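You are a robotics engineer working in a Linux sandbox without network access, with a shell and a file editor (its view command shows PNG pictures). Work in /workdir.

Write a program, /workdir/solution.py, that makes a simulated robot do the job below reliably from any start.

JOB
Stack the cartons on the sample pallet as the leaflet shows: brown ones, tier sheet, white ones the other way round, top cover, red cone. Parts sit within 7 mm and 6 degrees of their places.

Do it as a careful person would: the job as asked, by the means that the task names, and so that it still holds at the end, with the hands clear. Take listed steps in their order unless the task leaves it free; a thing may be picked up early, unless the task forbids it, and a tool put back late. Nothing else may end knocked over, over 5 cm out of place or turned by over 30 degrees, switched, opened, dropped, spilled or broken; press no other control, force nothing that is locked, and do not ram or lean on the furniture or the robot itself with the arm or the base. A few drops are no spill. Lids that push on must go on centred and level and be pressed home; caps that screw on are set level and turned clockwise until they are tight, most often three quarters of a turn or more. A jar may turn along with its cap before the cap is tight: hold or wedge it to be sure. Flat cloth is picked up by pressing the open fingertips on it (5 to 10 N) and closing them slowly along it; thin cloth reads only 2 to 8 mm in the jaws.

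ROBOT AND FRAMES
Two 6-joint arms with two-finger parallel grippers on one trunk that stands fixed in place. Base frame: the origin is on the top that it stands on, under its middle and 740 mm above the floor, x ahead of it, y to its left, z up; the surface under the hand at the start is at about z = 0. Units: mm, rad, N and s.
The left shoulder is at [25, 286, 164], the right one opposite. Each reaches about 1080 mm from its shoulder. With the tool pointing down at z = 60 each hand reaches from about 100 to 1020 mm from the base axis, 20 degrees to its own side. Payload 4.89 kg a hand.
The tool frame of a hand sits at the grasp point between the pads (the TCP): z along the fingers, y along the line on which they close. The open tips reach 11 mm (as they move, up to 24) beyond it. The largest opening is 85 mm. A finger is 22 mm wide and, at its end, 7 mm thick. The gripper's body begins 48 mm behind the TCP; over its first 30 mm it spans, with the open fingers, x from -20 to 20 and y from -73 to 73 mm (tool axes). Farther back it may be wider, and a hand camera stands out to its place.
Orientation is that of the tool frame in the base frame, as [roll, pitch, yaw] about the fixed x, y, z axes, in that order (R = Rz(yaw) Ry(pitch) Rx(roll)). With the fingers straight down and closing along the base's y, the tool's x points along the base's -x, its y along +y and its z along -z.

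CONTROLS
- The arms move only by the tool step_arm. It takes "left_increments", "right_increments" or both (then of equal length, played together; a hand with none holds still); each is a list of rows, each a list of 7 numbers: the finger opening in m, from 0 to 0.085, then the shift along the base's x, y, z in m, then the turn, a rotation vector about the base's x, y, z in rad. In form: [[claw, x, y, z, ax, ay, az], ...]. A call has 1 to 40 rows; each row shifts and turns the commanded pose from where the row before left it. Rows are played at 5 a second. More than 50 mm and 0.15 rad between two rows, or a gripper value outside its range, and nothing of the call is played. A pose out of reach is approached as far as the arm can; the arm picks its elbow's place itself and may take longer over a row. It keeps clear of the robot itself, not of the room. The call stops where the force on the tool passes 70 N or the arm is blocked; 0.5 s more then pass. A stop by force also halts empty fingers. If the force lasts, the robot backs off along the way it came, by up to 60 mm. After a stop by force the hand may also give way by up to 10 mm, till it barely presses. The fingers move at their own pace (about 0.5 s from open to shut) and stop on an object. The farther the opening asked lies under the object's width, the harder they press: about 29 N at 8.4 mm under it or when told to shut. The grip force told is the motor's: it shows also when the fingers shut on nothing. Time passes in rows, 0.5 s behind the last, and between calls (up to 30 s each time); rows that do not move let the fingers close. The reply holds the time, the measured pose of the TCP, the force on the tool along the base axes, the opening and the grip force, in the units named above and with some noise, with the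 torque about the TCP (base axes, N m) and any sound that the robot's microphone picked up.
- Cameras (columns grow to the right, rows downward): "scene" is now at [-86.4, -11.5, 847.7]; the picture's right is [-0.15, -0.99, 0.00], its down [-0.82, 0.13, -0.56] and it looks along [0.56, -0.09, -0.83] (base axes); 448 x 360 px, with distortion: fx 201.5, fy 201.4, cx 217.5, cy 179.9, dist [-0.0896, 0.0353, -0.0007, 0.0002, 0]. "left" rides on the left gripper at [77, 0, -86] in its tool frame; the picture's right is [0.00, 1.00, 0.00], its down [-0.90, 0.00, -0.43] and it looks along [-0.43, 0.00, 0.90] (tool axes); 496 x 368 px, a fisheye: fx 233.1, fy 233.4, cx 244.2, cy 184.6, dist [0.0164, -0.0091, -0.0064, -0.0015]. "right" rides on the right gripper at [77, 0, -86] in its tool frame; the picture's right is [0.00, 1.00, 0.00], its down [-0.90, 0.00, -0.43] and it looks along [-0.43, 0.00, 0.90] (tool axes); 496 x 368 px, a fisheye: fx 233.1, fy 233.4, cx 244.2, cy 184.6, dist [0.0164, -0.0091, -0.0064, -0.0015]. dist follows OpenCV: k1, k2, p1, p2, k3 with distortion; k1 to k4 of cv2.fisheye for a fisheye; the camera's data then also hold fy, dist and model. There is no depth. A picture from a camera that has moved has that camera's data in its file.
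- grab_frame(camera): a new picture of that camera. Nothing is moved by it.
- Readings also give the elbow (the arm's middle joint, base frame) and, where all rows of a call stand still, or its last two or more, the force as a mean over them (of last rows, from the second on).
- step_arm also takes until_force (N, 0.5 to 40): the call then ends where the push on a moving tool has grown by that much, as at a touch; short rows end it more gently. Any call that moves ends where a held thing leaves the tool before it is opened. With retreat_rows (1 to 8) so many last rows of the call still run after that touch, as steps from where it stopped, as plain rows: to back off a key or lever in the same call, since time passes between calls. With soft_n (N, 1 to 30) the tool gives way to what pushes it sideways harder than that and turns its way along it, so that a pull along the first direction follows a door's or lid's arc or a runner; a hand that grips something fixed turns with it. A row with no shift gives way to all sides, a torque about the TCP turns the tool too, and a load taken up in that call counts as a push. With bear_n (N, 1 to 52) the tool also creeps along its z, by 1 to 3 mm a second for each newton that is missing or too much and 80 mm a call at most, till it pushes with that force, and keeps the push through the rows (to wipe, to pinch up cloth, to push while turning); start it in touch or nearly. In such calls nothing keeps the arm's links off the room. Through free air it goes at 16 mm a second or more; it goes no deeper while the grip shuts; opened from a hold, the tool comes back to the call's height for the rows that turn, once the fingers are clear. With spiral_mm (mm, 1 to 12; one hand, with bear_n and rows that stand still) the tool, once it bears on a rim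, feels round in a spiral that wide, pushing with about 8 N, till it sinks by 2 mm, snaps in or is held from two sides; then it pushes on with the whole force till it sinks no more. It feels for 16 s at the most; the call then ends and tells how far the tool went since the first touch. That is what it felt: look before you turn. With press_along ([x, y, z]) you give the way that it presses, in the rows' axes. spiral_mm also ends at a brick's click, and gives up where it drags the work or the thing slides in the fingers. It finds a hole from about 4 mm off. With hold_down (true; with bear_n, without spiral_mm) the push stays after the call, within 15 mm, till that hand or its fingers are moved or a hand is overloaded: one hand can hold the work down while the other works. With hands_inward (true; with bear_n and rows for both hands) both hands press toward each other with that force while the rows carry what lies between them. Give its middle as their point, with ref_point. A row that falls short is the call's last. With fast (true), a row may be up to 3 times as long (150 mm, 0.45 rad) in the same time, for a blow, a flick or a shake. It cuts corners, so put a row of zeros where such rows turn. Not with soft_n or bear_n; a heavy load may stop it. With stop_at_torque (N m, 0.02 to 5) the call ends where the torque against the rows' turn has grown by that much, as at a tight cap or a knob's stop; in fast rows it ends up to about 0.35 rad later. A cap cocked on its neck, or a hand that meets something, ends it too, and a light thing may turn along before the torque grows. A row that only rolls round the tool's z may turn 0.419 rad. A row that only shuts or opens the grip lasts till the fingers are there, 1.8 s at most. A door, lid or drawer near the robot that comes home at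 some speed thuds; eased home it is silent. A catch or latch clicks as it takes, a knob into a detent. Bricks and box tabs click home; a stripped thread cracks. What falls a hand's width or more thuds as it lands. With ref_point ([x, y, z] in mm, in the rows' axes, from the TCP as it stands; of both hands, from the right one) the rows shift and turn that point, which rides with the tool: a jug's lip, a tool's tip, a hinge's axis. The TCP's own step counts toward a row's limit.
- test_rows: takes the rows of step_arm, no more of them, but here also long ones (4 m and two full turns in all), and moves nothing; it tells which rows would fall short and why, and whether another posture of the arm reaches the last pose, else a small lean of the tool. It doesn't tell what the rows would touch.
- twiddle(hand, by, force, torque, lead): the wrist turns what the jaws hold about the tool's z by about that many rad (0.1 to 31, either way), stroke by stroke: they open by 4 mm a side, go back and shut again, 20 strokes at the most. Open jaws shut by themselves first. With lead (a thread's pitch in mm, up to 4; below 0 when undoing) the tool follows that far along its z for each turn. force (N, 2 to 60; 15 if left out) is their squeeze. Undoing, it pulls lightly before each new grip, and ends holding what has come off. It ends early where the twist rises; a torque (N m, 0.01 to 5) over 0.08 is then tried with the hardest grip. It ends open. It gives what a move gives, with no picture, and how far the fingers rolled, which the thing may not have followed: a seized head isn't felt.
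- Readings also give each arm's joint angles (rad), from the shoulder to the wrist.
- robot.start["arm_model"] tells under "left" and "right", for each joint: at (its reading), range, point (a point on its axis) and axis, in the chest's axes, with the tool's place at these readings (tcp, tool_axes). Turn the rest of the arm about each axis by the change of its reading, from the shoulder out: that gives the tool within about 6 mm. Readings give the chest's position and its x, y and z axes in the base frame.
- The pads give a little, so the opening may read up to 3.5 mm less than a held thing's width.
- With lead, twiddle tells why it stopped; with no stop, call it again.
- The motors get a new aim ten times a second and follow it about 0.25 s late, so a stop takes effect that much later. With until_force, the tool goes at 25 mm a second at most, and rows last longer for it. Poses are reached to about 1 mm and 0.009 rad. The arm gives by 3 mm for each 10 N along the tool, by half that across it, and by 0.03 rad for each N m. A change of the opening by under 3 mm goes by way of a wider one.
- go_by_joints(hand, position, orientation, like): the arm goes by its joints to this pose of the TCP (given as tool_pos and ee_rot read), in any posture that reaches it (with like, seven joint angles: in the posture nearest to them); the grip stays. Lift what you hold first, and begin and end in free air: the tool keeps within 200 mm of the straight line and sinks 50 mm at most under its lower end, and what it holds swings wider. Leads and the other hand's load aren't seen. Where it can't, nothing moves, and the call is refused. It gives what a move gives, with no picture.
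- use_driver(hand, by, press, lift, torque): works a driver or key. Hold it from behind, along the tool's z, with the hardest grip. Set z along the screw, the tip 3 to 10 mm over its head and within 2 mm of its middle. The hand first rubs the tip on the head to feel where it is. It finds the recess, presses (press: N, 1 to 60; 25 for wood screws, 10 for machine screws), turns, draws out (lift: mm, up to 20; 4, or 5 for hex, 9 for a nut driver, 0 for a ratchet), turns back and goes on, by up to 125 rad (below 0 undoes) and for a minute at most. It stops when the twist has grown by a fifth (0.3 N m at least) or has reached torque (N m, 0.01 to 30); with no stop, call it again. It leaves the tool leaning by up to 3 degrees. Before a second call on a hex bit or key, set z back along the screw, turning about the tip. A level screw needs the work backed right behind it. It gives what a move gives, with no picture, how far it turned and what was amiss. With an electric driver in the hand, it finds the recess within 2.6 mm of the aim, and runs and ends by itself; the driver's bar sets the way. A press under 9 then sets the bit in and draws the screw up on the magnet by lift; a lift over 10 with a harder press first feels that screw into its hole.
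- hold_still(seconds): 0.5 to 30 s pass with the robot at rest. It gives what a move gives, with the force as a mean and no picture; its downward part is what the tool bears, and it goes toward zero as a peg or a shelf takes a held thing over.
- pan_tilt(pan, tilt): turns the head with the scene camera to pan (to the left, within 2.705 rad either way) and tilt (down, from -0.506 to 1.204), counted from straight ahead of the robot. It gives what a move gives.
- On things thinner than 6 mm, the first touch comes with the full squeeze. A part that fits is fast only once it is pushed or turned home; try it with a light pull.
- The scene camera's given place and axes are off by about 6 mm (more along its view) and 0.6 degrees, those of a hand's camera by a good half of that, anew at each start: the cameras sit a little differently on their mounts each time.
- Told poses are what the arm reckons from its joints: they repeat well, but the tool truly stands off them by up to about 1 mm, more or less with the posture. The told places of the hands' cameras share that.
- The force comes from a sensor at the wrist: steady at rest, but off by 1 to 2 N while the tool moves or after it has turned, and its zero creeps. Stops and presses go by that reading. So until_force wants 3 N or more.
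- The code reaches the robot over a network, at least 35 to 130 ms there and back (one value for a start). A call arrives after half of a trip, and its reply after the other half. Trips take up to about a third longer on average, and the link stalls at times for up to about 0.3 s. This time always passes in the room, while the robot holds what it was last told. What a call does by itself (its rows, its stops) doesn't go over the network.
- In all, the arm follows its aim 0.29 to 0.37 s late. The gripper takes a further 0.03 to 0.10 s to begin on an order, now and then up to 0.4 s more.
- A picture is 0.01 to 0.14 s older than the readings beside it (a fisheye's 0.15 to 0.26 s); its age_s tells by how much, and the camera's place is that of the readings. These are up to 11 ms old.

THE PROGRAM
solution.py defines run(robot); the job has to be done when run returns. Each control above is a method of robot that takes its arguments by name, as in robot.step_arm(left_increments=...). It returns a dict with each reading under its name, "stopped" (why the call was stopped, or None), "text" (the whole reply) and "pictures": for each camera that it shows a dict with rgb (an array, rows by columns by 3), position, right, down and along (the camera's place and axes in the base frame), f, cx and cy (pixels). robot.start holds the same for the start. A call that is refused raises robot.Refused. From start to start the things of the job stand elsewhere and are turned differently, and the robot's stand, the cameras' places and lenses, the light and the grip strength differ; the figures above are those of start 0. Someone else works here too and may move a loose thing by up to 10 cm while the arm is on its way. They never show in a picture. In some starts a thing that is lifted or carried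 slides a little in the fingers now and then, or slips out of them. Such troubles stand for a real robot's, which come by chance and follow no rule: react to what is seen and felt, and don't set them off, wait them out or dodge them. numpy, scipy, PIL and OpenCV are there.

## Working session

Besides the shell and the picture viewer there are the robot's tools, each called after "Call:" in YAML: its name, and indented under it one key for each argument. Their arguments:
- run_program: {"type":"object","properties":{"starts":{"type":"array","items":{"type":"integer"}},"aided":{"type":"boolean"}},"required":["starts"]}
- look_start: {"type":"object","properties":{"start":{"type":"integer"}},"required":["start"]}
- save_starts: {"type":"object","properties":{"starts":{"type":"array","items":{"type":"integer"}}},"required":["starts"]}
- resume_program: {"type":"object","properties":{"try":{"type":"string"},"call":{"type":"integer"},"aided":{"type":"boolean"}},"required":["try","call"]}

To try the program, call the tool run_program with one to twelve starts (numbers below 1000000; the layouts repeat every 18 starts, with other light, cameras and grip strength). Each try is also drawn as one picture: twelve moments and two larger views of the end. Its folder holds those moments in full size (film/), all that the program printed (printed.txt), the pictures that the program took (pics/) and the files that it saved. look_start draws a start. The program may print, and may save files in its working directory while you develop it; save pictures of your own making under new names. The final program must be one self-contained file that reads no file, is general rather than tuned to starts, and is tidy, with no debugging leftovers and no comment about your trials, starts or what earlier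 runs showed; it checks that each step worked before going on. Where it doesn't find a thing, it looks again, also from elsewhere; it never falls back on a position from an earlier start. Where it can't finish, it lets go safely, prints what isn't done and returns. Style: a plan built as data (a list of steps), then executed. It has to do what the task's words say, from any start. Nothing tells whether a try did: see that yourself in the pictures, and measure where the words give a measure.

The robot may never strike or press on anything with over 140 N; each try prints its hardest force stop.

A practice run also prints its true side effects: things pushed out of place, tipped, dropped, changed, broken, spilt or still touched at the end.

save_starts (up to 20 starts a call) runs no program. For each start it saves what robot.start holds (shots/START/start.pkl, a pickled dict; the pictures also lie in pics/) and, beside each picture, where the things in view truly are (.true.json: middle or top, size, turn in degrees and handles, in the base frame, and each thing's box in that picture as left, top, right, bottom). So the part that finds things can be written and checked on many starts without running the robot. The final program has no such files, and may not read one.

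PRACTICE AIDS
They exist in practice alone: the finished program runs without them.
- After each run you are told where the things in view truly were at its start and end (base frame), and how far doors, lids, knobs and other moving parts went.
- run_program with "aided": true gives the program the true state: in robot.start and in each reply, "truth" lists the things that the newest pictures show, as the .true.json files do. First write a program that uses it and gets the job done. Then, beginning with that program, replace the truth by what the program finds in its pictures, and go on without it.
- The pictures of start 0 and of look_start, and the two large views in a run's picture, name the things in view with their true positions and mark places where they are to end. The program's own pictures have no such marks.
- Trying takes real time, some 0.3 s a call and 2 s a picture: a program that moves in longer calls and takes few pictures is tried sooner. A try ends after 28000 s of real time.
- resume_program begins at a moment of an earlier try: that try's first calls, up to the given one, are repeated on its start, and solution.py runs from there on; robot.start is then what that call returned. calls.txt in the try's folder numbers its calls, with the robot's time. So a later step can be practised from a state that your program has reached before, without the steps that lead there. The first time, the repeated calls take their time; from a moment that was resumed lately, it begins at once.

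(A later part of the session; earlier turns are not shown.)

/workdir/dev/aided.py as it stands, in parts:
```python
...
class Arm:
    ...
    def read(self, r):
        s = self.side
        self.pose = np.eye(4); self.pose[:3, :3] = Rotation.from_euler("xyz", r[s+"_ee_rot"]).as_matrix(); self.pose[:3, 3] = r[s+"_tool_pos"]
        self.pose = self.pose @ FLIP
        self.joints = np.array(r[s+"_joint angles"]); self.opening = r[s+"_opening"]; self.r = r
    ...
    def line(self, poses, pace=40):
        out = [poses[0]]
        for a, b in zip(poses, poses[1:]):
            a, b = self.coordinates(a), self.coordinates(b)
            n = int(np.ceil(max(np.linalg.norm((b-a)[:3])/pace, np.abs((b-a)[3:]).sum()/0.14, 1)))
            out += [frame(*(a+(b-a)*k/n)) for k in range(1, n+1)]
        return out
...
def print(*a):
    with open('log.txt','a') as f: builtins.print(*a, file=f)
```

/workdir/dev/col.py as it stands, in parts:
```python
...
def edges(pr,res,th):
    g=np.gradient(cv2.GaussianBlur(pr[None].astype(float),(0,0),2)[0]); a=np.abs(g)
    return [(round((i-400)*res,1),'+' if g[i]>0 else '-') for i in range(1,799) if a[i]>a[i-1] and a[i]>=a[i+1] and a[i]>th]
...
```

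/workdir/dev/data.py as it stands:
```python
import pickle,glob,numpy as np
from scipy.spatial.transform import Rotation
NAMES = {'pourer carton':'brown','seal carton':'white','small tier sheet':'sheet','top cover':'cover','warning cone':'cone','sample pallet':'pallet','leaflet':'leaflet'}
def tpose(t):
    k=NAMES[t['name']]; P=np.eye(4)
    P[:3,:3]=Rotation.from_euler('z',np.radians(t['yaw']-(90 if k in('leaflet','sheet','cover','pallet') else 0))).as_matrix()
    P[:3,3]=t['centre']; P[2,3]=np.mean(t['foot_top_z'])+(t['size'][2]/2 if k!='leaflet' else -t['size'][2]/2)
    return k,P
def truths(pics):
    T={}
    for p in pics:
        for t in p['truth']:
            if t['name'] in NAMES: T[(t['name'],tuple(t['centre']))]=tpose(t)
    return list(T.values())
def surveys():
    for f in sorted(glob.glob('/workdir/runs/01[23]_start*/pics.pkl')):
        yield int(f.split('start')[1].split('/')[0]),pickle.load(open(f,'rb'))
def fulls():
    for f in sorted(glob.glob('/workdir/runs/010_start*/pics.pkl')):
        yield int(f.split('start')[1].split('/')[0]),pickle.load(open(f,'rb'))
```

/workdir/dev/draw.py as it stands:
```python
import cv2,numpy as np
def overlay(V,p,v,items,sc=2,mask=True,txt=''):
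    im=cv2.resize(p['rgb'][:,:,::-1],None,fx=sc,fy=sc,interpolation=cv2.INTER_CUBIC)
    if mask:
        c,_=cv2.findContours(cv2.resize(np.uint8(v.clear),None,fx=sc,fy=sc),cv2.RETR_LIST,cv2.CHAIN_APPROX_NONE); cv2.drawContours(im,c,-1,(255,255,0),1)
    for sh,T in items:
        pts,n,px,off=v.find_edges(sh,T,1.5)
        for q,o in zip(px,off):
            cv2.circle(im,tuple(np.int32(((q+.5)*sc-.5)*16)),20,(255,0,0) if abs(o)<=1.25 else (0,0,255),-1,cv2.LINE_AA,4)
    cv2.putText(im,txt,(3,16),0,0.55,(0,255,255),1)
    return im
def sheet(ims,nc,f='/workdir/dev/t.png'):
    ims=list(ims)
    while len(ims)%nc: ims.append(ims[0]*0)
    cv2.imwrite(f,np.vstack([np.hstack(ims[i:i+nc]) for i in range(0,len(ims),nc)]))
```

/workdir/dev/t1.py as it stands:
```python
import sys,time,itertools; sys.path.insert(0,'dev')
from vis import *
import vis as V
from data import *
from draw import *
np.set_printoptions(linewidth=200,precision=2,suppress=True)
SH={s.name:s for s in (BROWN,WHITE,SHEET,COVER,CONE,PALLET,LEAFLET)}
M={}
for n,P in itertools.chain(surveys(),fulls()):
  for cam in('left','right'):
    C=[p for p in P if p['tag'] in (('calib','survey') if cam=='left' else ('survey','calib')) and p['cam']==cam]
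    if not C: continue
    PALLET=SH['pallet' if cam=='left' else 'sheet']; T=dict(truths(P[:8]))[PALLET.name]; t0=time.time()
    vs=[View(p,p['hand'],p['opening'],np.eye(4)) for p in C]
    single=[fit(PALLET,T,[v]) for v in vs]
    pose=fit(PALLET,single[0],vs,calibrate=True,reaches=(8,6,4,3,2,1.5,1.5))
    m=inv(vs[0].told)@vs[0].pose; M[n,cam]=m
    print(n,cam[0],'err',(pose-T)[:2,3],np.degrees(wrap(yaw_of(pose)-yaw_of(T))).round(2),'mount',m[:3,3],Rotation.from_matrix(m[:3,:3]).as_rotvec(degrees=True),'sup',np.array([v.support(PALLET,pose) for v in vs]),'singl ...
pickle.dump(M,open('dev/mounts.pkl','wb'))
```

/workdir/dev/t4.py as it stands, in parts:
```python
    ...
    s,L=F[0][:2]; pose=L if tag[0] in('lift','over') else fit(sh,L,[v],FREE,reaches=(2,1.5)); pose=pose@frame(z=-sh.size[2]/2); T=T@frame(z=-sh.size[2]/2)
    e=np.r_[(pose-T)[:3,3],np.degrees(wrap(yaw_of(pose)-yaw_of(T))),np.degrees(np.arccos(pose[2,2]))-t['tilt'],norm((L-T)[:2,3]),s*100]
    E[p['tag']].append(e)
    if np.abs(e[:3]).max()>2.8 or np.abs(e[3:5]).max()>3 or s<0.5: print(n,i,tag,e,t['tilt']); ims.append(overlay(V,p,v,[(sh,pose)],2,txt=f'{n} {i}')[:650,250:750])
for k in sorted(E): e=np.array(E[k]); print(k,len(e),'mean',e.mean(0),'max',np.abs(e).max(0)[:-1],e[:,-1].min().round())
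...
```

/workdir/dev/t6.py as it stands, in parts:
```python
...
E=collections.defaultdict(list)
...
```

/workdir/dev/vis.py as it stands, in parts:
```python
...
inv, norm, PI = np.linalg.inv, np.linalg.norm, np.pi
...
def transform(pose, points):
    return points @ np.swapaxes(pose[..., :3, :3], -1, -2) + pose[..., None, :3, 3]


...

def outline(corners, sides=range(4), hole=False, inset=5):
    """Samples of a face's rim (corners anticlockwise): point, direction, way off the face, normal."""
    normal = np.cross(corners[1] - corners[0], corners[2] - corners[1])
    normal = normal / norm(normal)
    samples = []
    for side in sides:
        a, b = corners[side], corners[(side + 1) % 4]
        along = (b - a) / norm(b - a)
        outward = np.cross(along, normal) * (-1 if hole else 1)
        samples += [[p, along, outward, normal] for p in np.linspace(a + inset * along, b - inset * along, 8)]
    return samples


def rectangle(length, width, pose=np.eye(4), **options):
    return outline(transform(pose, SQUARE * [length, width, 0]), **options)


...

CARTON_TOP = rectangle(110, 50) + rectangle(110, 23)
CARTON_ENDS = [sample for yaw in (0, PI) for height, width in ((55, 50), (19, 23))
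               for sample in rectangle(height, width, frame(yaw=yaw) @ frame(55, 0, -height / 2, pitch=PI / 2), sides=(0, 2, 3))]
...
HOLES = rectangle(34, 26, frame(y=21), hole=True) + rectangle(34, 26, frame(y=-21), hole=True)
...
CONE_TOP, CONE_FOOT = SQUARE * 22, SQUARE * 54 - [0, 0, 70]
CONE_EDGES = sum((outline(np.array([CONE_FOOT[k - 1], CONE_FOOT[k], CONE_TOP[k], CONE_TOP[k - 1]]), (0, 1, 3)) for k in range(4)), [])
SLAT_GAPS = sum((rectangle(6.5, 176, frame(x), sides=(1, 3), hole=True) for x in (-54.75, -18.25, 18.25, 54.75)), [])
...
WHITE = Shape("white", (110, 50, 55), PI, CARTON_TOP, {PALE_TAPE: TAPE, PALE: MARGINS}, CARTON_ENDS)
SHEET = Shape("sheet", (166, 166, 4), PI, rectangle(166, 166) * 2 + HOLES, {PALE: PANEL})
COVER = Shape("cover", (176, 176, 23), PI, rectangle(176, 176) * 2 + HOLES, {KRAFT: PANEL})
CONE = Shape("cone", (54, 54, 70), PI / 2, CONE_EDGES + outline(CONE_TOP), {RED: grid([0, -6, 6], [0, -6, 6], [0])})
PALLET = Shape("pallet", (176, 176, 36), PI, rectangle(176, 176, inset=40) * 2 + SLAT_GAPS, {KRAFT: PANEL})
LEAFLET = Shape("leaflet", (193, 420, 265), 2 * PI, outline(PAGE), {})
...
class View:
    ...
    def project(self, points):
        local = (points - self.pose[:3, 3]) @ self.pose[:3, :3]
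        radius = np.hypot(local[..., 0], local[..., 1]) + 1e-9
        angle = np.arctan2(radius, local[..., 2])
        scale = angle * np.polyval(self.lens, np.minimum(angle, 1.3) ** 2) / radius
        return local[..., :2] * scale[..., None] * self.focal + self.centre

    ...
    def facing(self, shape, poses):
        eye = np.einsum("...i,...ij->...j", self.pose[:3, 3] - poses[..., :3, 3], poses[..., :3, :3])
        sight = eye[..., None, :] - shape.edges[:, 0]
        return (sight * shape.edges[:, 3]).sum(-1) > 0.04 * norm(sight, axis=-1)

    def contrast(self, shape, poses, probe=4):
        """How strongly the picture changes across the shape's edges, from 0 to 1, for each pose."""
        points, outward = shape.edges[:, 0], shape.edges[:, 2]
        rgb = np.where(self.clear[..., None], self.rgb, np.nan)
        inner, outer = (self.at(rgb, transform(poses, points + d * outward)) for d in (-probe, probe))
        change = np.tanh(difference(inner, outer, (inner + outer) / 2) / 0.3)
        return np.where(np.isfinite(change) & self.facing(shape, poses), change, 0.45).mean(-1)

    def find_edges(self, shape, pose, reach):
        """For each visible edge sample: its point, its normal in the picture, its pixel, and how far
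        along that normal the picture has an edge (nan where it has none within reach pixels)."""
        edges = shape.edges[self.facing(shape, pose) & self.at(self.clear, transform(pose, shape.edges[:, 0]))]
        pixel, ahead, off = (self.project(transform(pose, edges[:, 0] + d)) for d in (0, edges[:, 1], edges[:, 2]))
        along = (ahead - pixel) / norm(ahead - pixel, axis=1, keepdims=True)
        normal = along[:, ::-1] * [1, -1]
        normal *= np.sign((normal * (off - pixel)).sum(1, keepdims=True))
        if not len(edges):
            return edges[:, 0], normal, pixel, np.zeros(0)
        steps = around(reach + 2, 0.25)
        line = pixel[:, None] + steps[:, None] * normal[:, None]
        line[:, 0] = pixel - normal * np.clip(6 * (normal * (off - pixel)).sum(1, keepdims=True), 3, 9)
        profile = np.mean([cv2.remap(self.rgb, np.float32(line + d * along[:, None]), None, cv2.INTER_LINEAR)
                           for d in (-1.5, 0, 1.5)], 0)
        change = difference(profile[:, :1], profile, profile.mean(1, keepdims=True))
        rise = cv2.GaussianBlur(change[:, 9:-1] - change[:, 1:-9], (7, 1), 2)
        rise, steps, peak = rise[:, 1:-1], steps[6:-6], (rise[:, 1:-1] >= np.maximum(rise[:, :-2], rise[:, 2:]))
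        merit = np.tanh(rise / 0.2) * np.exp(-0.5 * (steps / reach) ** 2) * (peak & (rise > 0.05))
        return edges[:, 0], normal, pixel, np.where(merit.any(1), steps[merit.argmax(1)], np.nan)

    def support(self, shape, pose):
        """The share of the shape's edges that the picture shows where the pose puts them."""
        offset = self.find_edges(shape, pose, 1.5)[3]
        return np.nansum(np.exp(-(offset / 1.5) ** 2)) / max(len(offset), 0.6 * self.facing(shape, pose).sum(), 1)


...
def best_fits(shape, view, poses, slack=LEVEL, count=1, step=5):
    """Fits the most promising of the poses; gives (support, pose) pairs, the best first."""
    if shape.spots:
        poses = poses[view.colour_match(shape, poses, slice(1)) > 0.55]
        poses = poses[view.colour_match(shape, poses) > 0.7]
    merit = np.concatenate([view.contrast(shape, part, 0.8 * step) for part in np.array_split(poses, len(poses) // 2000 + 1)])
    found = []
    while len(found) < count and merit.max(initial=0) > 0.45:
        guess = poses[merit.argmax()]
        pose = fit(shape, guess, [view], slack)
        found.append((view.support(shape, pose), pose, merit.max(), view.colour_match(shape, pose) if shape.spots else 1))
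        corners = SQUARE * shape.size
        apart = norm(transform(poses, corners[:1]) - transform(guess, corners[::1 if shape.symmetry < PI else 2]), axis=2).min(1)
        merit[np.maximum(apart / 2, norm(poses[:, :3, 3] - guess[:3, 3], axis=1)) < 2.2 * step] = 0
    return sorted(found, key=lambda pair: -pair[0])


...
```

```bash
cd /workdir && sed -i 's/rectangle(110, 50) + rectangle(110, 23)/rectangle(109.6, 48.6) + rectangle(109.6, 23.3)/; s/((55, 50), (19, 23))/((54.5, 48), (19.5, 23.3))/' dev/vis.py && sed -i 's/wrap(yaw_of(pose)-yaw_of(T))/wrap(yaw_of(pose)-yaw_of(T),sh.symmetry)/' dev/t4.py && python dev/t4.py | grep -v -E "^(hover|near|after) (cover|sheet)"
```

```text
0 13 ['hover', 'brown'] [-1.5 -0.   3.1 -0.6  1.9  0.3 94.9] 0
0 24 ['hover', 'brown'] [-0.3 -1.8  3.4  0.4  1.5  0.2 93.9] 0
0 29 ['hover', 'brown'] [-1.7 -1.3  3.9  0.2  1.9  0.3 93.4] 0
0 39 ['hover', 'white'] [-1.2 -1.3  3.7  0.   2.3  0.  92.6] 0
0 44 ['hover', 'white'] [-2.2 -1.9  3.7  0.   2.4  1.1 93.2] 0
none 0 46 ['lift', 'white']
0 48 ['hover', 'white'] [-1.2 -1.7  3.6  0.2  2.3  0.7 91.8] 0
0 55 ['hover', 'white'] [-1.1  0.2  3.1 -0.2  1.8  0.7 94.5] 0
0 64 ['after', 'white'] [ 1.2  1.4  2.1  0.3  3.1  1.  90.5] 0
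0 74 ['after', 'cone'] [-1.7 -0.1  3.4  2.6  0.2  0.2 60.2] 0
11 19 ['hover', 'brown'] [-0.5 -1.3  3.5 -0.3  1.6  0.4 86.4] 0
11 20 ['near', 'brown'] [-1.2 -2.1  3.4 -0.3  0.3  1.3 58.4] 0
11 21 ['lift', 'brown'] [-1.2 -3.   1.7 -0.1  1.9  4.1 84.3] 0
11 22 ['over', 'brown'] [-2.  -5.7  2.1  0.9  3.1  7.5 74.5] 0
11 28 ['after', 'brown'] [-1.4 -0.7  2.9  0.4  1.   0.1 95.8] 0
11 29 ['hover', 'brown'] [-0.8  1.3  3.6  0.2  1.9  0.9 94.1] 0
11 39 ['hover', 'white'] [ 0.4  1.1  3.4 -0.5  2.1  0.6 88.9] 0
11 41 ['hover', 'white'] [-0.   0.9  3.5  0.   2.9  0.9 86.8] 0
11 42 ['near', 'white'] [-0.2  0.   2.8 -0.3  1.7  1.3 75.4] 0
11 46 ['hover', 'white'] [-0.   1.7  4.3  0.2  1.6  0.5 78.4] 0
11 47 ['near', 'white'] [ 0.3  0.4  2.9  0.2  1.6  1.1 72.6] 0
11 49 ['over', 'white'] [-1.  -4.2  0.7 -0.1  3.6  6.  75.8] 0
11 53 ['hover', 'white'] [-1.1 -0.1  3.  -0.2  1.7  0.6 94.2] 0
11 58 ['hover', 'white'] [-1.5 -0.1  3.  -0.6  2.2  0.5 89.3] 0
none 11 70 ['lift', 'cone']
11 76 ['after', 'cone'] [-0.9 -1.   2.9  1.6  0.4  1.  60.6] 0
13 42 ['over', 'white'] [-3.4  1.8  0.9 -0.2  2.8  5.1 80. ] 0
13 47 ['over', 'white'] [-0.9 -4.3  1.6  0.2  3.3  6.  75.7] 0
13 51 ['hover', 'white'] [-0.5 -0.3  2.9  0.   2.2  1.5 94.6] 0
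3 8 ['hover', 'brown'] [-0.5  0.2  3.2  0.2  2.3  1.1 84.9] 0
3 10 ['lift', 'brown'] [-2.8  1.8  1.3  0.6  2.   4.2 86.9] 0
3 13 ['hover', 'brown'] [-1.2 -0.5  3.4 -0.5  2.4  0.9 93.7] 0
3 15 ['hover', 'brown'] [-0.9 -0.8  3.3 -0.2  1.7  1.  94. ] 0
3 31 ['hover', 'brown'] [-1.1  1.6  2.8  0.4  1.7  0.9 96. ] 0
3 43 ['lift', 'white'] [-3.   1.2  0.8 -0.1  1.5  3.8 86.6] 0
3 44 ['over', 'white'] [-3.6  0.5  0.8 -0.1  2.6  4.8 81.5] 0
3 48 ['lift', 'white'] [-3.2  0.1  1.1  0.1  1.5  3.8 87.5] 0
none 3 49 ['over', 'white']
3 54 ['over', 'white'] [-0.5 -3.6  0.7  0.4  2.   5.  73.7] 1
3 58 ['hover', 'white'] [-0.7  0.5  3.4 -0.   1.6  1.3 93.3] 0
3 63 ['hover', 'white'] [-1.   0.7  3.  -0.4  2.6  0.6 94.6] 0
none 3 66 ['over', 'white']
3 68 ['hover', 'white'] [-0.7  1.   3.5  0.4  2.3  0.7 93.7] 0
3 71 ['over', 'white'] [ 1.7  2.8  1.2  0.5  2.2  4.3 82.4] 0
3 82 ['after', 'cone'] [-0.4 -0.4  3.3  2.4  0.2  1.1 61. ] 0
after brown 16 mean [-0.2 -0.2  1.5  0.3  1.4  0.8 95.2] max [2.  2.3 2.9 0.7 2.8 1.4] 86.0
after cone 4 mean [-0.8 -0.4  3.   2.   0.3  0.8 60.5] max [1.7 1.  3.4 2.6 0.4 1.1] 60.0
after white 16 mean [-0.3  0.1  1.3  0.2  1.7  0.7 95.5] max [1.6 1.5 2.2 0.8 3.1 1.1] 90.0
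hover brown 17 mean [-0.8  0.1  2.9 -0.   1.8  0.6 94. ] max [1.7 1.8 3.9 0.6 2.4 1.1] 85.0
hover cone 5 mean [-0.2 -0.   1.4  0.7  0.4  0.6 64.7] max [1.1 0.7 2.5 1.4 0.6 1.1] 61.0
hover white 20 mean [-1.   0.1  3.1 -0.1  2.2  0.8 92.5] max [2.2 1.9 4.3 0.6 2.9 1.5] 78.0
lift brown 16 mean [-0.2  0.5  0.5  0.1  0.9  2.2 90.9] max [2.8 3.  1.7 0.6 2.  8. ] 84.0
lift cone 4 mean [ 0.6 -0.1  1.5 -0.2  0.4  1.7 66. ] max [1.5 1.2 1.6 0.7 0.6 2.4] 63.0
lift cover 4 mean [ 0.6 -0.4  0.5  0.   0.1  1.1 72.2] max [1.2 1.5 1.1 0.2 0.2 1.6] 71.0
lift sheet 4 mean [-0.1  0.6  0.8 -0.1  0.2  0.9 76.4] max [0.5 1.1 1.2 0.3 0.6 1.1] 74.0
lift white 18 mean [ 0.2  0.3  0.3  0.1  0.6  1.6 89.1] max [3.2 2.1 1.3 0.5 2.4 3.8] 84.0
near brown 17 mean [-0.5  0.2  2.1 -0.   0.9  0.9 82.1] max [1.3 2.1 3.4 0.6 1.6 1.4] 58.0
near cone 5 mean [-0.  -0.1  1.1  0.7  0.4  0.6 61.2] max [0.8 0.4 1.9 1.1 0.5 1.1] 58.0
near white 20 mean [-0.5  0.   2.  -0.1  1.3  1.  87.5] max [1.7 1.9 2.9 0.6 1.7 1.6] 73.0
over brown 16 mean [-0.5 -0.2  0.6  0.1  0.8  2.5 85.7] max [2.2 5.7 2.1 0.9 3.1 7.5] 75.0
over cone 4 mean [-0.1  0.   1.1 -0.1  0.7  0.9 64.8] max [0.9 0.7 2.1 0.2 1.  1.3] 64.0
over cover 4 mean [ 0.8 -0.2  0.5  0.   0.4  0.9 76.5] max [1.3 0.5 0.6 0.4 0.6 1.4] 75.0
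over sheet 4 mean [-0.2  0.6  1.2 -0.1  0.3  0.8 76.8] max [0.4 1.1 1.7 0.5 0.5 1.1] 75.0
over white 16 mean [-0.1 -0.3  0.3  0.   1.1  2.8 84.4] max [3.6 4.3 1.6 0.5 3.6 6. ] 74.0
```

```bash
cd /workdir && sed -i 's/rectangle(109.6, 48.6) + rectangle(109.6, 23.3)/rectangle(110, 50) + rectangle(110, 23.3)/' dev/vis.py && python - <<'E'
s=open('dev/t6.py').read()
a=s.index("    row=[]"); 
s=s[:a]+'''    row=[]
    for j in range(0,64):
        s=replace(sh,edges=sh.edges[j:j+1]); pts,nn,px,off=v.find_edges(s,T,3)
        sc=((v.project(transform(T,pts+s.edges[0,2]))-px)*nn).sum(1); row.append(np.nanmedian(off/sc))
    E[tag[0] if tag[0] not in('lift','over') else 'held'+str(np.sign((inv(p['hand'])@T)[0,3]))].append(row)
for k in sorted(E): print(k,len(E[k])); print(np.nanmedian(E[k],0).reshape(8,8)[[0,2,4,6,1,3]].reshape(3,16))
'''
open('dev/t7.py','w').write(s)
E
python dev/t7.py
```

```text
after 32
[[-0.27 -0.5  -0.5  -0.48 -0.47 -0.41 -0.45 -0.42 -0.21 -0.22 -0.23 -0.23 -0.24 -0.25 -0.25 -0.26]
 [ 0.24  0.    0.23  0.11  0.    0.21  0.    0.2   0.1   0.    0.    0.    0.    0.    0.    0.12]
 [-0.1   0.   -0.1   0.   -0.21  0.    0.    0.   -0.28 -0.27 -0.27 -0.26 -0.27 -0.27 -0.28 -0.54]]
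held-1.0 28
[[-0.76 -0.69   nan   nan   nan -0.75 -0.71 -0.7  -0.74 -0.75 -0.74   nan   nan   nan -0.7  -0.75]
 [-0.14 -0.13 -0.06  0.   -0.1   0.   -0.09 -0.04 -0.09 -0.09 -0.1  -0.05 -0.11 -0.12  0.   -0.07]
 [-0.09 -0.08 -0.16 -0.08 -0.08 -0.17 -0.08 -0.09  0.28  0.28  0.    0.    0.    0.    0.    0.28]]
held1.0 17
[[-0.67 -0.63 -0.73 -0.75   nan   nan   nan -0.54 -0.72   nan   nan   nan -0.55 -0.58 -0.63   nan]
 [  nan -0.15  0.    0.    0.    0.    0.    0.09 -0.1  -0.11  0.    0.    0.    0.14  0.07   nan]
 [ 0.1   0.1   0.14  0.19  0.19  0.1   0.1   0.1    nan   nan   nan   nan   nan   nan   nan   nan]]
hover 37
[[-0.24 -0.23 -0.23 -0.22 -0.22 -0.22 -0.21 -0.21 -0.21 -0.21 -0.22 -0.22 -0.22 -0.23 -0.23 -0.24]
 [ 0.23  0.23  0.    0.    0.21  0.21  0.2   0.2   0.    0.2   0.2   0.21  0.22  0.    0.    0.24]
 [ 0.    0.    0.    0.    0.    0.    0.    0.   -0.29 -0.29 -0.3  -0.3  -0.29 -0.29 -0.31 -0.28]]
near 37
[[-0.18 -0.17 -0.17 -0.17 -0.16 -0.15 -0.15 -0.13 -0.15 -0.15 -0.16 -0.17 -0.17 -0.17 -0.17 -0.18]
 [ 0.19  0.17  0.18  0.16  0.16  0.27  0.15  0.14  0.13  0.14  0.14  0.16  0.17  0.17  0.18  0.18]
 [ 0.    0.    0.    0.    0.06  0.    0.    0.    0.    0.    0.    0.    0.    0.21  0.    0.  ]]
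```

```bash
cd /workdir && for z in 1.0 1.7; do sed -i "s/^CARTON_TOP = .*/CARTON_TOP = rectangle(110, 49.7, frame(z=-$z)) + rectangle(110, 23.3, sides=(0, 2)) + rectangle(110, 23.3, frame(z=-$z), sides=(1, 3))/" dev/vis.py && python dev/t4.py | grep -v -E "(cover|sheet|cone)"; echo; done
```

```text
0 12 ['after', 'brown'] [ 2.7 -2.3 -3.   0.3  3.   1.2 88.7] 0
0 17 ['after', 'brown'] [ 2.8 -1.6 -2.1  0.4  2.8  1.2 96.2] 0
0 41 ['lift', 'white'] [-2.6 -2.6  1.6  0.5  4.8  5.9 79.5] 0
0 42 ['over', 'white'] [-3.4  0.6  1.4  0.6  4.9  5.7 77.1] 0
none 0 46 ['lift', 'white']
0 50 ['lift', 'white'] [-2.5 -2.1  1.4 -0.3  3.7  5.5 84.3] 1
11 22 ['over', 'brown'] [-2.  -5.2  2.   1.   4.   7.4 74.2] 0
11 44 ['over', 'white'] [-4.4  0.1  1.7  0.1  2.6  6.1 77. ] 1
11 49 ['over', 'white'] [-0.9 -3.6  0.6 -0.1  4.5  5.9 75.3] 0
11 60 ['lift', 'white'] [ 0.5  0.5 -0.8  0.1  3.2  1.1 83.1] 0
13 41 ['lift', 'white'] [-2.  -0.   1.6 -0.2  3.1  3.5 83.3] 0
13 42 ['over', 'white'] [ 4.7  0.9 -5.2  0.4  5.6  2.2 76.7] 0
13 47 ['over', 'white'] [-0.8 -3.7  1.5  0.3  4.2  5.8 76.4] 0
3 11 ['over', 'brown'] [-1.4 -0.1  0.8 -0.5  3.   2.8 83.3] 0
3 44 ['over', 'white'] [-3.2  0.4  1.  -0.2  3.3  4.8 76.2] 0
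none 3 49 ['over', 'white']
3 54 ['over', 'white'] [-0.6 -3.   0.7  0.4  2.8  4.9 72.8] 1
none 3 66 ['over', 'white']
3 71 ['over', 'white'] [ 1.4  2.1  1.1  0.1  3.1  4.  79.2] 0
after brown 16 mean [ 0.5  0.1 -0.4  0.2  1.   1.1 96. ] max [2.8 2.3 3.  0.8 3.  1.8] 89.0
after white 16 mean [ 0.3 -0.1  0.1 -0.   0.6  0.9 97.6] max [2.1 1.5 1.3 0.5 2.2 1.6] 95.0
hover brown 17 mean [ 0.3  0.1  0.6 -0.   0.5  0.9 96.2] max [1.  1.3 1.5 0.6 0.8 1.4] 88.0
hover white 20 mean [ 0.1  0.1  1.1 -0.1  0.6  0.9 96. ] max [1.1 1.3 2.4 0.5 1.1 1.9] 83.0
lift brown 16 mean [-0.1  0.5  0.4  0.1  0.9  2.1 90.2] max [2.2 2.4 1.8 0.7 2.8 8.3] 80.0
lift white 18 mean [-0.4  0.3  0.5  0.1  2.   2.6 85.7] max [2.6 2.6 1.8 0.7 4.8 5.9] 79.0
near brown 17 mean [ 0.4  0.2  1.1 -0.   0.4  1.1 84.7] max [1.2 1.2 2.3 0.6 1.  2.2] 68.0
near white 20 mean [ 0.4  0.1  1.1 -0.1  0.3  1.1 89.3] max [1.2 1.6 2.1 0.5 0.6 2. ] 73.0
over brown 16 mean [-0.3 -0.1  0.6  0.1  1.   2.5 84.3] max [2.  5.2 2.  1.  4.  7.4] 74.0
over white 16 mean [-0.1 -0.3 -0.   0.1  2.5  3.3 83.2] max [4.7 3.7 5.2 0.6 5.6 6.1] 73.0

0 12 ['after', 'brown'] [ 3.  -2.6 -2.8  0.4  3.8  1.8 87.4] 0
0 41 ['lift', 'white'] [-2.7 -2.5  2.2  0.7  4.8  6.  79.2] 0
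0 42 ['over', 'white'] [-3.7 -0.1  2.5 -0.5  4.4  5.8 74.4] 0
none 0 46 ['lift', 'white']
0 50 ['lift', 'white'] [-2.5 -2.1  2.  -0.4  3.8  5.5 83.4] 1
11 22 ['over', 'brown'] [-2.  -5.1  2.5  1.1  4.2  7.4 73.9] 0
11 40 ['near', 'white'] [ 4.3 -1.6 -1.9 -0.2  4.9  1.4 82. ] 0
11 44 ['over', 'white'] [-4.2  0.1  2.   0.   3.1  6.2 76.5] 1
11 46 ['hover', 'white'] [ 0.2  0.4  3.1  0.2  0.4  0.5 70.7] 0
11 49 ['over', 'white'] [-0.9 -3.7  1.3 -0.1  4.5  5.9 74.5] 0
11 60 ['lift', 'white'] [ 0.4  0.7 -0.   0.1  3.2  1.2 81.9] 0
11 61 ['over', 'white'] [ 0.5 -0.4 -0.6  0.5  3.   1.1 80.3] 0
13 41 ['lift', 'white'] [-1.9 -0.1  2.2 -0.2  3.2  3.5 82.9] 0
13 42 ['over', 'white'] [-6.4  0.9  2.9 -1.3  5.2  8.9 74.3] 0
13 46 ['lift', 'white'] [-1.   2.4  1.2  0.5  3.   3.7 83.5] 0
3 11 ['over', 'brown'] [-1.3 -0.2  1.4 -0.5  3.1  2.8 82.4] 0
3 44 ['over', 'white'] [-5.5  0.2  2.5 -0.5  4.4  7.6 73.7] 0
none 3 49 ['over', 'white']
3 65 ['lift', 'white'] [-2.1  0.1  1.5 -0.6  3.8  3.9 81. ] 0
none 3 66 ['over', 'white']
3 71 ['over', 'white'] [ 1.9  2.2  1.8  0.6  3.1  4.2 78.8] 0
after brown 16 mean [ 0.6  0.2 -0.2  0.2  1.4  1.3 94.5] max [3.  2.6 2.8 0.7 3.8 2. ] 86.0
after white 16 mean [ 0.4 -0.1  0.5 -0.1  1.   1.  95.8] max [2.1 1.5 1.9 0.5 1.9 1.8] 92.0
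hover brown 17 mean [ 0.3  0.1  1.3 -0.   0.4  1.1 94. ] max [1.  1.3 1.9 0.6 0.8 1.7] 83.0
hover white 20 mean [ 0.2  0.1  1.7 -0.1  0.6  1.  93. ] max [1.2 1.3 3.1 0.5 1.2 2.2] 71.0
lift brown 16 mean [-0.1  0.5  0.8  0.2  0.9  2.1 89.1] max [2.1 2.3 2.3 0.9 3.  7.7] 79.0
lift white 18 mean [-0.4  0.3  1.   0.1  2.3  2.7 85.1] max [2.7 2.5 2.3 0.8 4.8 6. ] 79.0
near brown 17 mean [ 0.5  0.4  1.6 -0.   0.5  1.5 77.1] max [1.1 2.  2.7 0.6 1.  3.2] 64.0
near white 20 mean [ 0.6  0.   1.5 -0.1  0.5  1.3 79.3] max [4.3 1.6 2.7 0.5 4.9 3.4] 61.0
over brown 16 mean [-0.3 -0.1  1.   0.1  1.   2.5 83.2] max [2.  5.1 2.7 1.1 4.2 7.4] 73.0
over white 16 mean [-0.8  0.2  1.  -0.2  2.1  3.4 82.2] max [6.4 3.7 2.9 1.3 5.2 8.9] 72.0
```

```bash
cd /workdir && sed -i "s/z=-1.7/z=-0.6/g" dev/vis.py && sed -i "s/overlay(V,p,v,\[(sh,pose)\],2,txt=f'{n} {i}')\[:650,250:750\]/overlay(V,p,v,[(sh,L)],3,txt=f'{n} {i}')[200:1050,480:980]/" dev/t4.py && python dev/t4.py | grep -v -E "(cover|sheet|cone|mean)"
```

```text
0 42 ['over', 'white'] [-3.4  0.6  1.1  0.6  4.8  5.7 77.6] 0
none 0 46 ['lift', 'white']
0 50 ['lift', 'white'] [-2.5 -2.1  1.  -0.2  3.6  5.5 85. ] 1
11 22 ['over', 'brown'] [-1.9 -5.2  1.7  0.9  3.9  7.3 74.4] 0
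11 44 ['over', 'white'] [-4.4  0.2  1.3  0.1  2.7  6.1 78.3] 1
11 49 ['over', 'white'] [-1.  -3.7  0.4 -0.   4.3  5.9 75.9] 0
11 60 ['lift', 'white'] [-1.3  0.4 -0.5  0.2  4.1  3.2 81. ] 0
13 41 ['lift', 'white'] [-2.   0.1  1.2 -0.   3.   3.4 82.9] 0
13 42 ['over', 'white'] [-6.3  1.   2.  -1.2  5.   8.8 73.8] 0
13 47 ['over', 'white'] [-0.8 -3.8  1.3  0.2  4.1  5.8 75. ] 0
3 11 ['over', 'brown'] [-1.3 -0.1  0.4 -0.4  3.   2.8 82.9] 0
3 44 ['over', 'white'] [-5.4  0.2  1.4 -0.5  4.4  7.5 74.8] 0
none 3 49 ['over', 'white']
none 3 66 ['over', 'white']
3 71 ['over', 'white'] [ 1.4  2.1  0.7  0.1  3.2  4.  79.5] 0
```

View /workdir/dev/t.png

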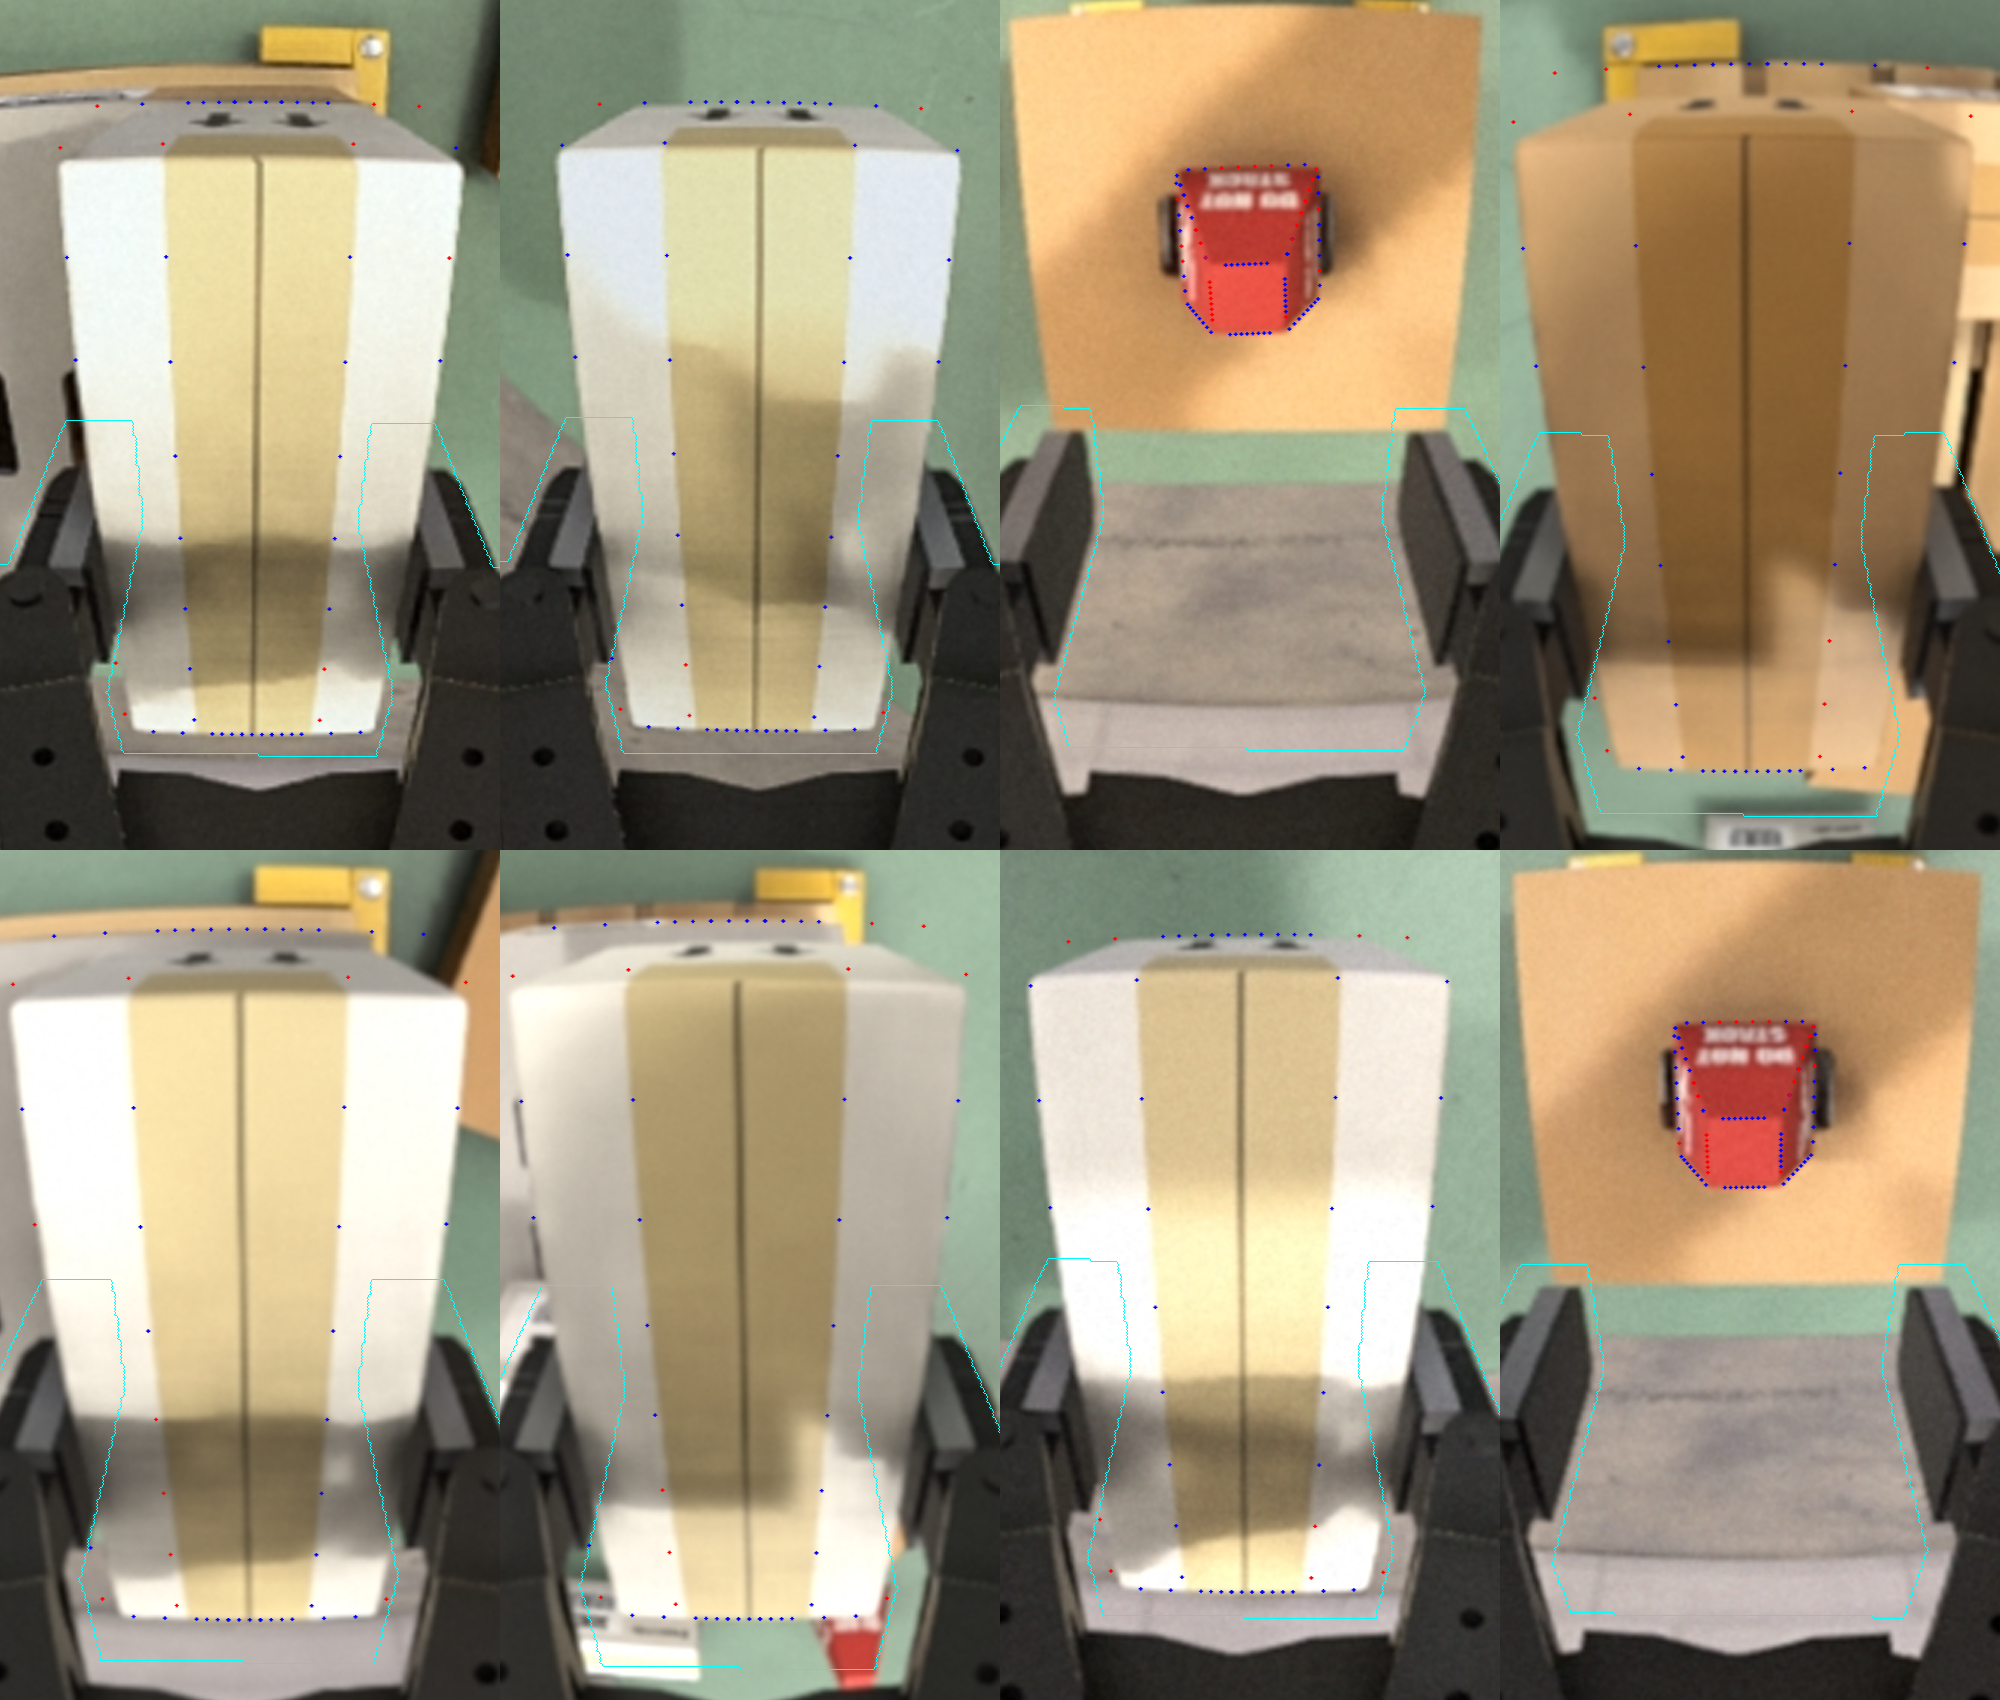

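```bash
cd /workdir && python - <<'E'
s=open('dev/vis.py').read()
s=s.replace("def outline(corners, sides=range(4), hole=False, inset=5):","def outline(corners, sides=range(4), hole=False, inset=4, depth=6):")
s=s.replace("        samples += [[p, along, outward, normal] for p in np.linspace(a + inset * along, b - inset * along, 8)]","        count = int(np.clip(norm(b - a) / 5, 5, 16))\n        samples += [[p, along, outward, normal, p - depth * outward] for p in np.linspace(a + inset * along, b - inset * along, count)]")
s=s.replace("        line[:, 0] = pixel - normal * np.clip(6 * (normal * (off - pixel)).sum(1, keepdims=True), 3, 9)\n","        inside = self.project(transform(pose, edges[:, 4]))\n        line[:, 0] = pixel - normal * np.maximum((normal * (pixel - inside)).sum(1, keepdims=True), 3)\n")
s=s.replace("CONE_TOP[k], CONE_TOP[k - 1]]), (0, 1, 3)) for k in range(4)), [])","CONE_TOP[k], CONE_TOP[k - 1]]), sides, depth=depth) for k in range(4) for sides, depth in (([0], 45), ([1, 3], 3))), [])")
s=s.replace("rectangle(166, 166) * 2","rectangle(166, 166)").replace("rectangle(176, 176) * 2","rectangle(176, 176)").replace("inset=40) * 2","inset=40)").replace("+ HOLES","+ 2 * HOLES").replace("depth=6","depth=5")
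s=s.replace('''        return np.nansum(np.exp(-(offset / 1.5) ** 2)) / max(len(offset), 0.6 * self.facing(shape, pose).sum(), 1)''','''        hits = np.nansum(np.exp(-(offset / 1.3) ** 2))
        self.evidence = hits - 0.4 * len(offset)
        return hits / max(len(offset), 0.6 * self.facing(shape, pose).sum(), 1)''')
s=s.replace("if shape.spots else 1))","if shape.spots else 1, view.evidence))").replace("key=lambda pair: -pair[0]","key=lambda pair: -pair[4]")
s=s.replace("change, 0.45).mean","change, 0.35).mean").replace("merit.max(initial=0) > 0.45","merit.max(initial=0) > 0.35")
open('dev/vis.py','w').write(s)
E
python dev/t1.py >/dev/null; python dev/t4.py
```

```text
0 12 ['after', 'brown'] [ 2.5 -1.9 -3.1  0.2  2.2  0.9 88.1] 0
none 0 46 ['lift', 'white']
0 72 ['lift', 'cone'] [-0.4  3.   5.2  0.2  1.4  4.5 63.1] 1
0 74 ['after', 'cone'] [-1.5 -0.1  2.9  2.6  0.1  0.3 54.7] 0
11 60 ['lift', 'white'] [ 0.8  0.2 -2.9 -0.4  0.1  0.9 78.9] 0
11 61 ['over', 'white'] [ 0.1 -0.8 -3.2  0.1  0.2  0.8 75. ] 0
none 11 70 ['lift', 'cone']
11 74 ['lift', 'cone'] [-2.8 -0.   6.6 -0.6  2.5  4.3 67.9] 0
11 76 ['after', 'cone'] [-1.5 -0.9  4.   2.2  0.1  1.  53.1] 0
13 68 ['lift', 'cone'] [-0.3 -0.3  3.7 -1.6 -0.1  0.2 65.8] 1
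13 69 ['over', 'cone'] [ 2.2  0.1  1.5 -0.8  4.2  4.7 66.6] 0
13 70 ['after', 'cone'] [-0.6 -0.3  3.   1.6  0.4  0.9 53.4] 0
none 3 49 ['over', 'white']
none 3 66 ['over', 'white']
3 80 ['lift', 'cone'] [-0.9 -0.8  5.9  0.2  0.5  2.1 64.2] 1
3 81 ['over', 'cone'] [ 2.1  0.2  1.6 -0.6  3.2  4.  65.4] 0
3 82 ['after', 'cone'] [-0.5 -0.4  3.1  2.7  0.3  1.  53.1] 0
after brown 16 mean [ 0.5  0.1 -0.6  0.2  0.9  1.  95.3] max [2.5 1.9 3.1 0.6 2.2 1.6] 88.0
after cone 4 mean [-1.  -0.4  3.3  2.3  0.2  0.8 53.6] max [1.5 0.9 4.  2.7 0.4 1. ] 53.0
after cover 4 mean [ 0.5 -0.1  0.1  0.   0.2  0.9 96.9] max [0.9 0.9 0.2 0.2 0.3 1. ] 95.0
after sheet 4 mean [ 0.1  0.4  0.6 -0.   0.1  0.7 95.4] max [0.5 0.8 0.9 0.3 0.1 0.9] 94.0
after white 16 mean [ 0.2 -0.  -0.2 -0.   0.6  0.8 96.6] max [2.2 1.3 1.2 0.4 2.4 1.5] 90.0
hover brown 17 mean [ 0.3  0.2  0.3 -0.   0.4  0.8 96.5] max [1.1 1.4 1.  0.6 0.6 1.4] 91.0
hover cone 5 mean [-0.3 -0.1  1.5  1.2  0.2  0.7 57.8] max [1.  0.9 2.1 2.  0.4 1.2] 56.0
hover cover 4 mean [ 0.7 -0.2 -0.1 -0.1  0.1  1.  98.1] max [1.6 0.8 0.3 0.2 0.2 1.6] 97.0
hover sheet 4 mean [ 0.1  0.5  0.3 -0.   0.2  0.6 98.3] max [0.5 0.7 0.6 0.1 0.3 0.9] 98.0
hover white 20 mean [ 0.1  0.1  0.7 -0.1  0.6  0.9 95.8] max [1.1 1.3 2.  0.5 1.4 1.7] 87.0
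lift brown 16 mean [ 0.3  0.3  0.   0.   0.3  1.4 87.7] max [0.9 1.7 1.  0.6 0.7 8.1] 77.0
lift cone 4 mean [-1.1  0.5  5.4 -0.4  1.1  2.8 65.2] max [2.8 3.  6.6 1.6 2.5 4.5] 63.0
lift cover 4 mean [ 0.7 -0.4  0.5  0.   0.2  1.1 68.4] max [1.3 1.6 1.  0.2 0.4 1.6] 66.0
lift sheet 4 mean [-0.1  0.7  0.8 -0.1  0.3  0.9 73.3] max [0.5 1.1 1.2 0.4 0.5 1.1] 69.0
lift white 18 mean [ 0.6  0.2 -0.2  0.   0.3  1.4 80.8] max [1.6 1.7 2.9 0.4 1.5 2.2] 73.0
near brown 17 mean [ 0.3  0.2  0.8 -0.   0.4  1.  89. ] max [1.1 1.2 2.1 0.6 1.1 1.8] 75.0
near cone 5 mean [-0.  -0.1  1.2  0.9  0.3  0.6 55.7] max [0.8 0.4 1.8 1.3 0.5 1.3] 54.0
near cover 4 mean [ 0.8 -0.3  0.4 -0.1  0.2  1.  97.1] max [1.4 0.8 0.8 0.2 0.4 1.4] 96.0
near sheet 4 mean [ 0.2  0.8  0.9  0.   0.1  1.  97. ] max [0.4 1.2 1.1 0.1 0.2 1.3] 96.0
near white 20 mean [ 0.3  0.1  0.7 -0.1  0.3  1.1 92. ] max [1.2 1.5 1.8 0.5 0.6 1.9] 77.0
over brown 16 mean [ 0.3  0.2  0.2  0.1  0.1  1.7 81.7] max [1.5 1.5 1.4 0.5 0.6 6.5] 72.0
over cone 4 mean [ 0.8  0.1  1.6 -0.7  2.3  2.9 66.5] max [2.2 1.  2.6 1.2 4.2 4.7] 65.0
over cover 4 mean [ 0.8 -0.2  0.5  0.   0.4  0.9 72.6] max [1.4 0.5 0.6 0.4 0.5 1.4] 69.0
over sheet 4 mean [-0.2  0.7  1.3 -0.1  0.2  0.8 73.7] max [0.4 1.1 1.7 0.5 0.5 1.2] 69.0
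over white 16 mean [ 0.5  0.5 -0.4 -0.   0.7  1.3 79.1] max [1.8 2.1 3.2 0.6 1.9 2.5] 65.0
```

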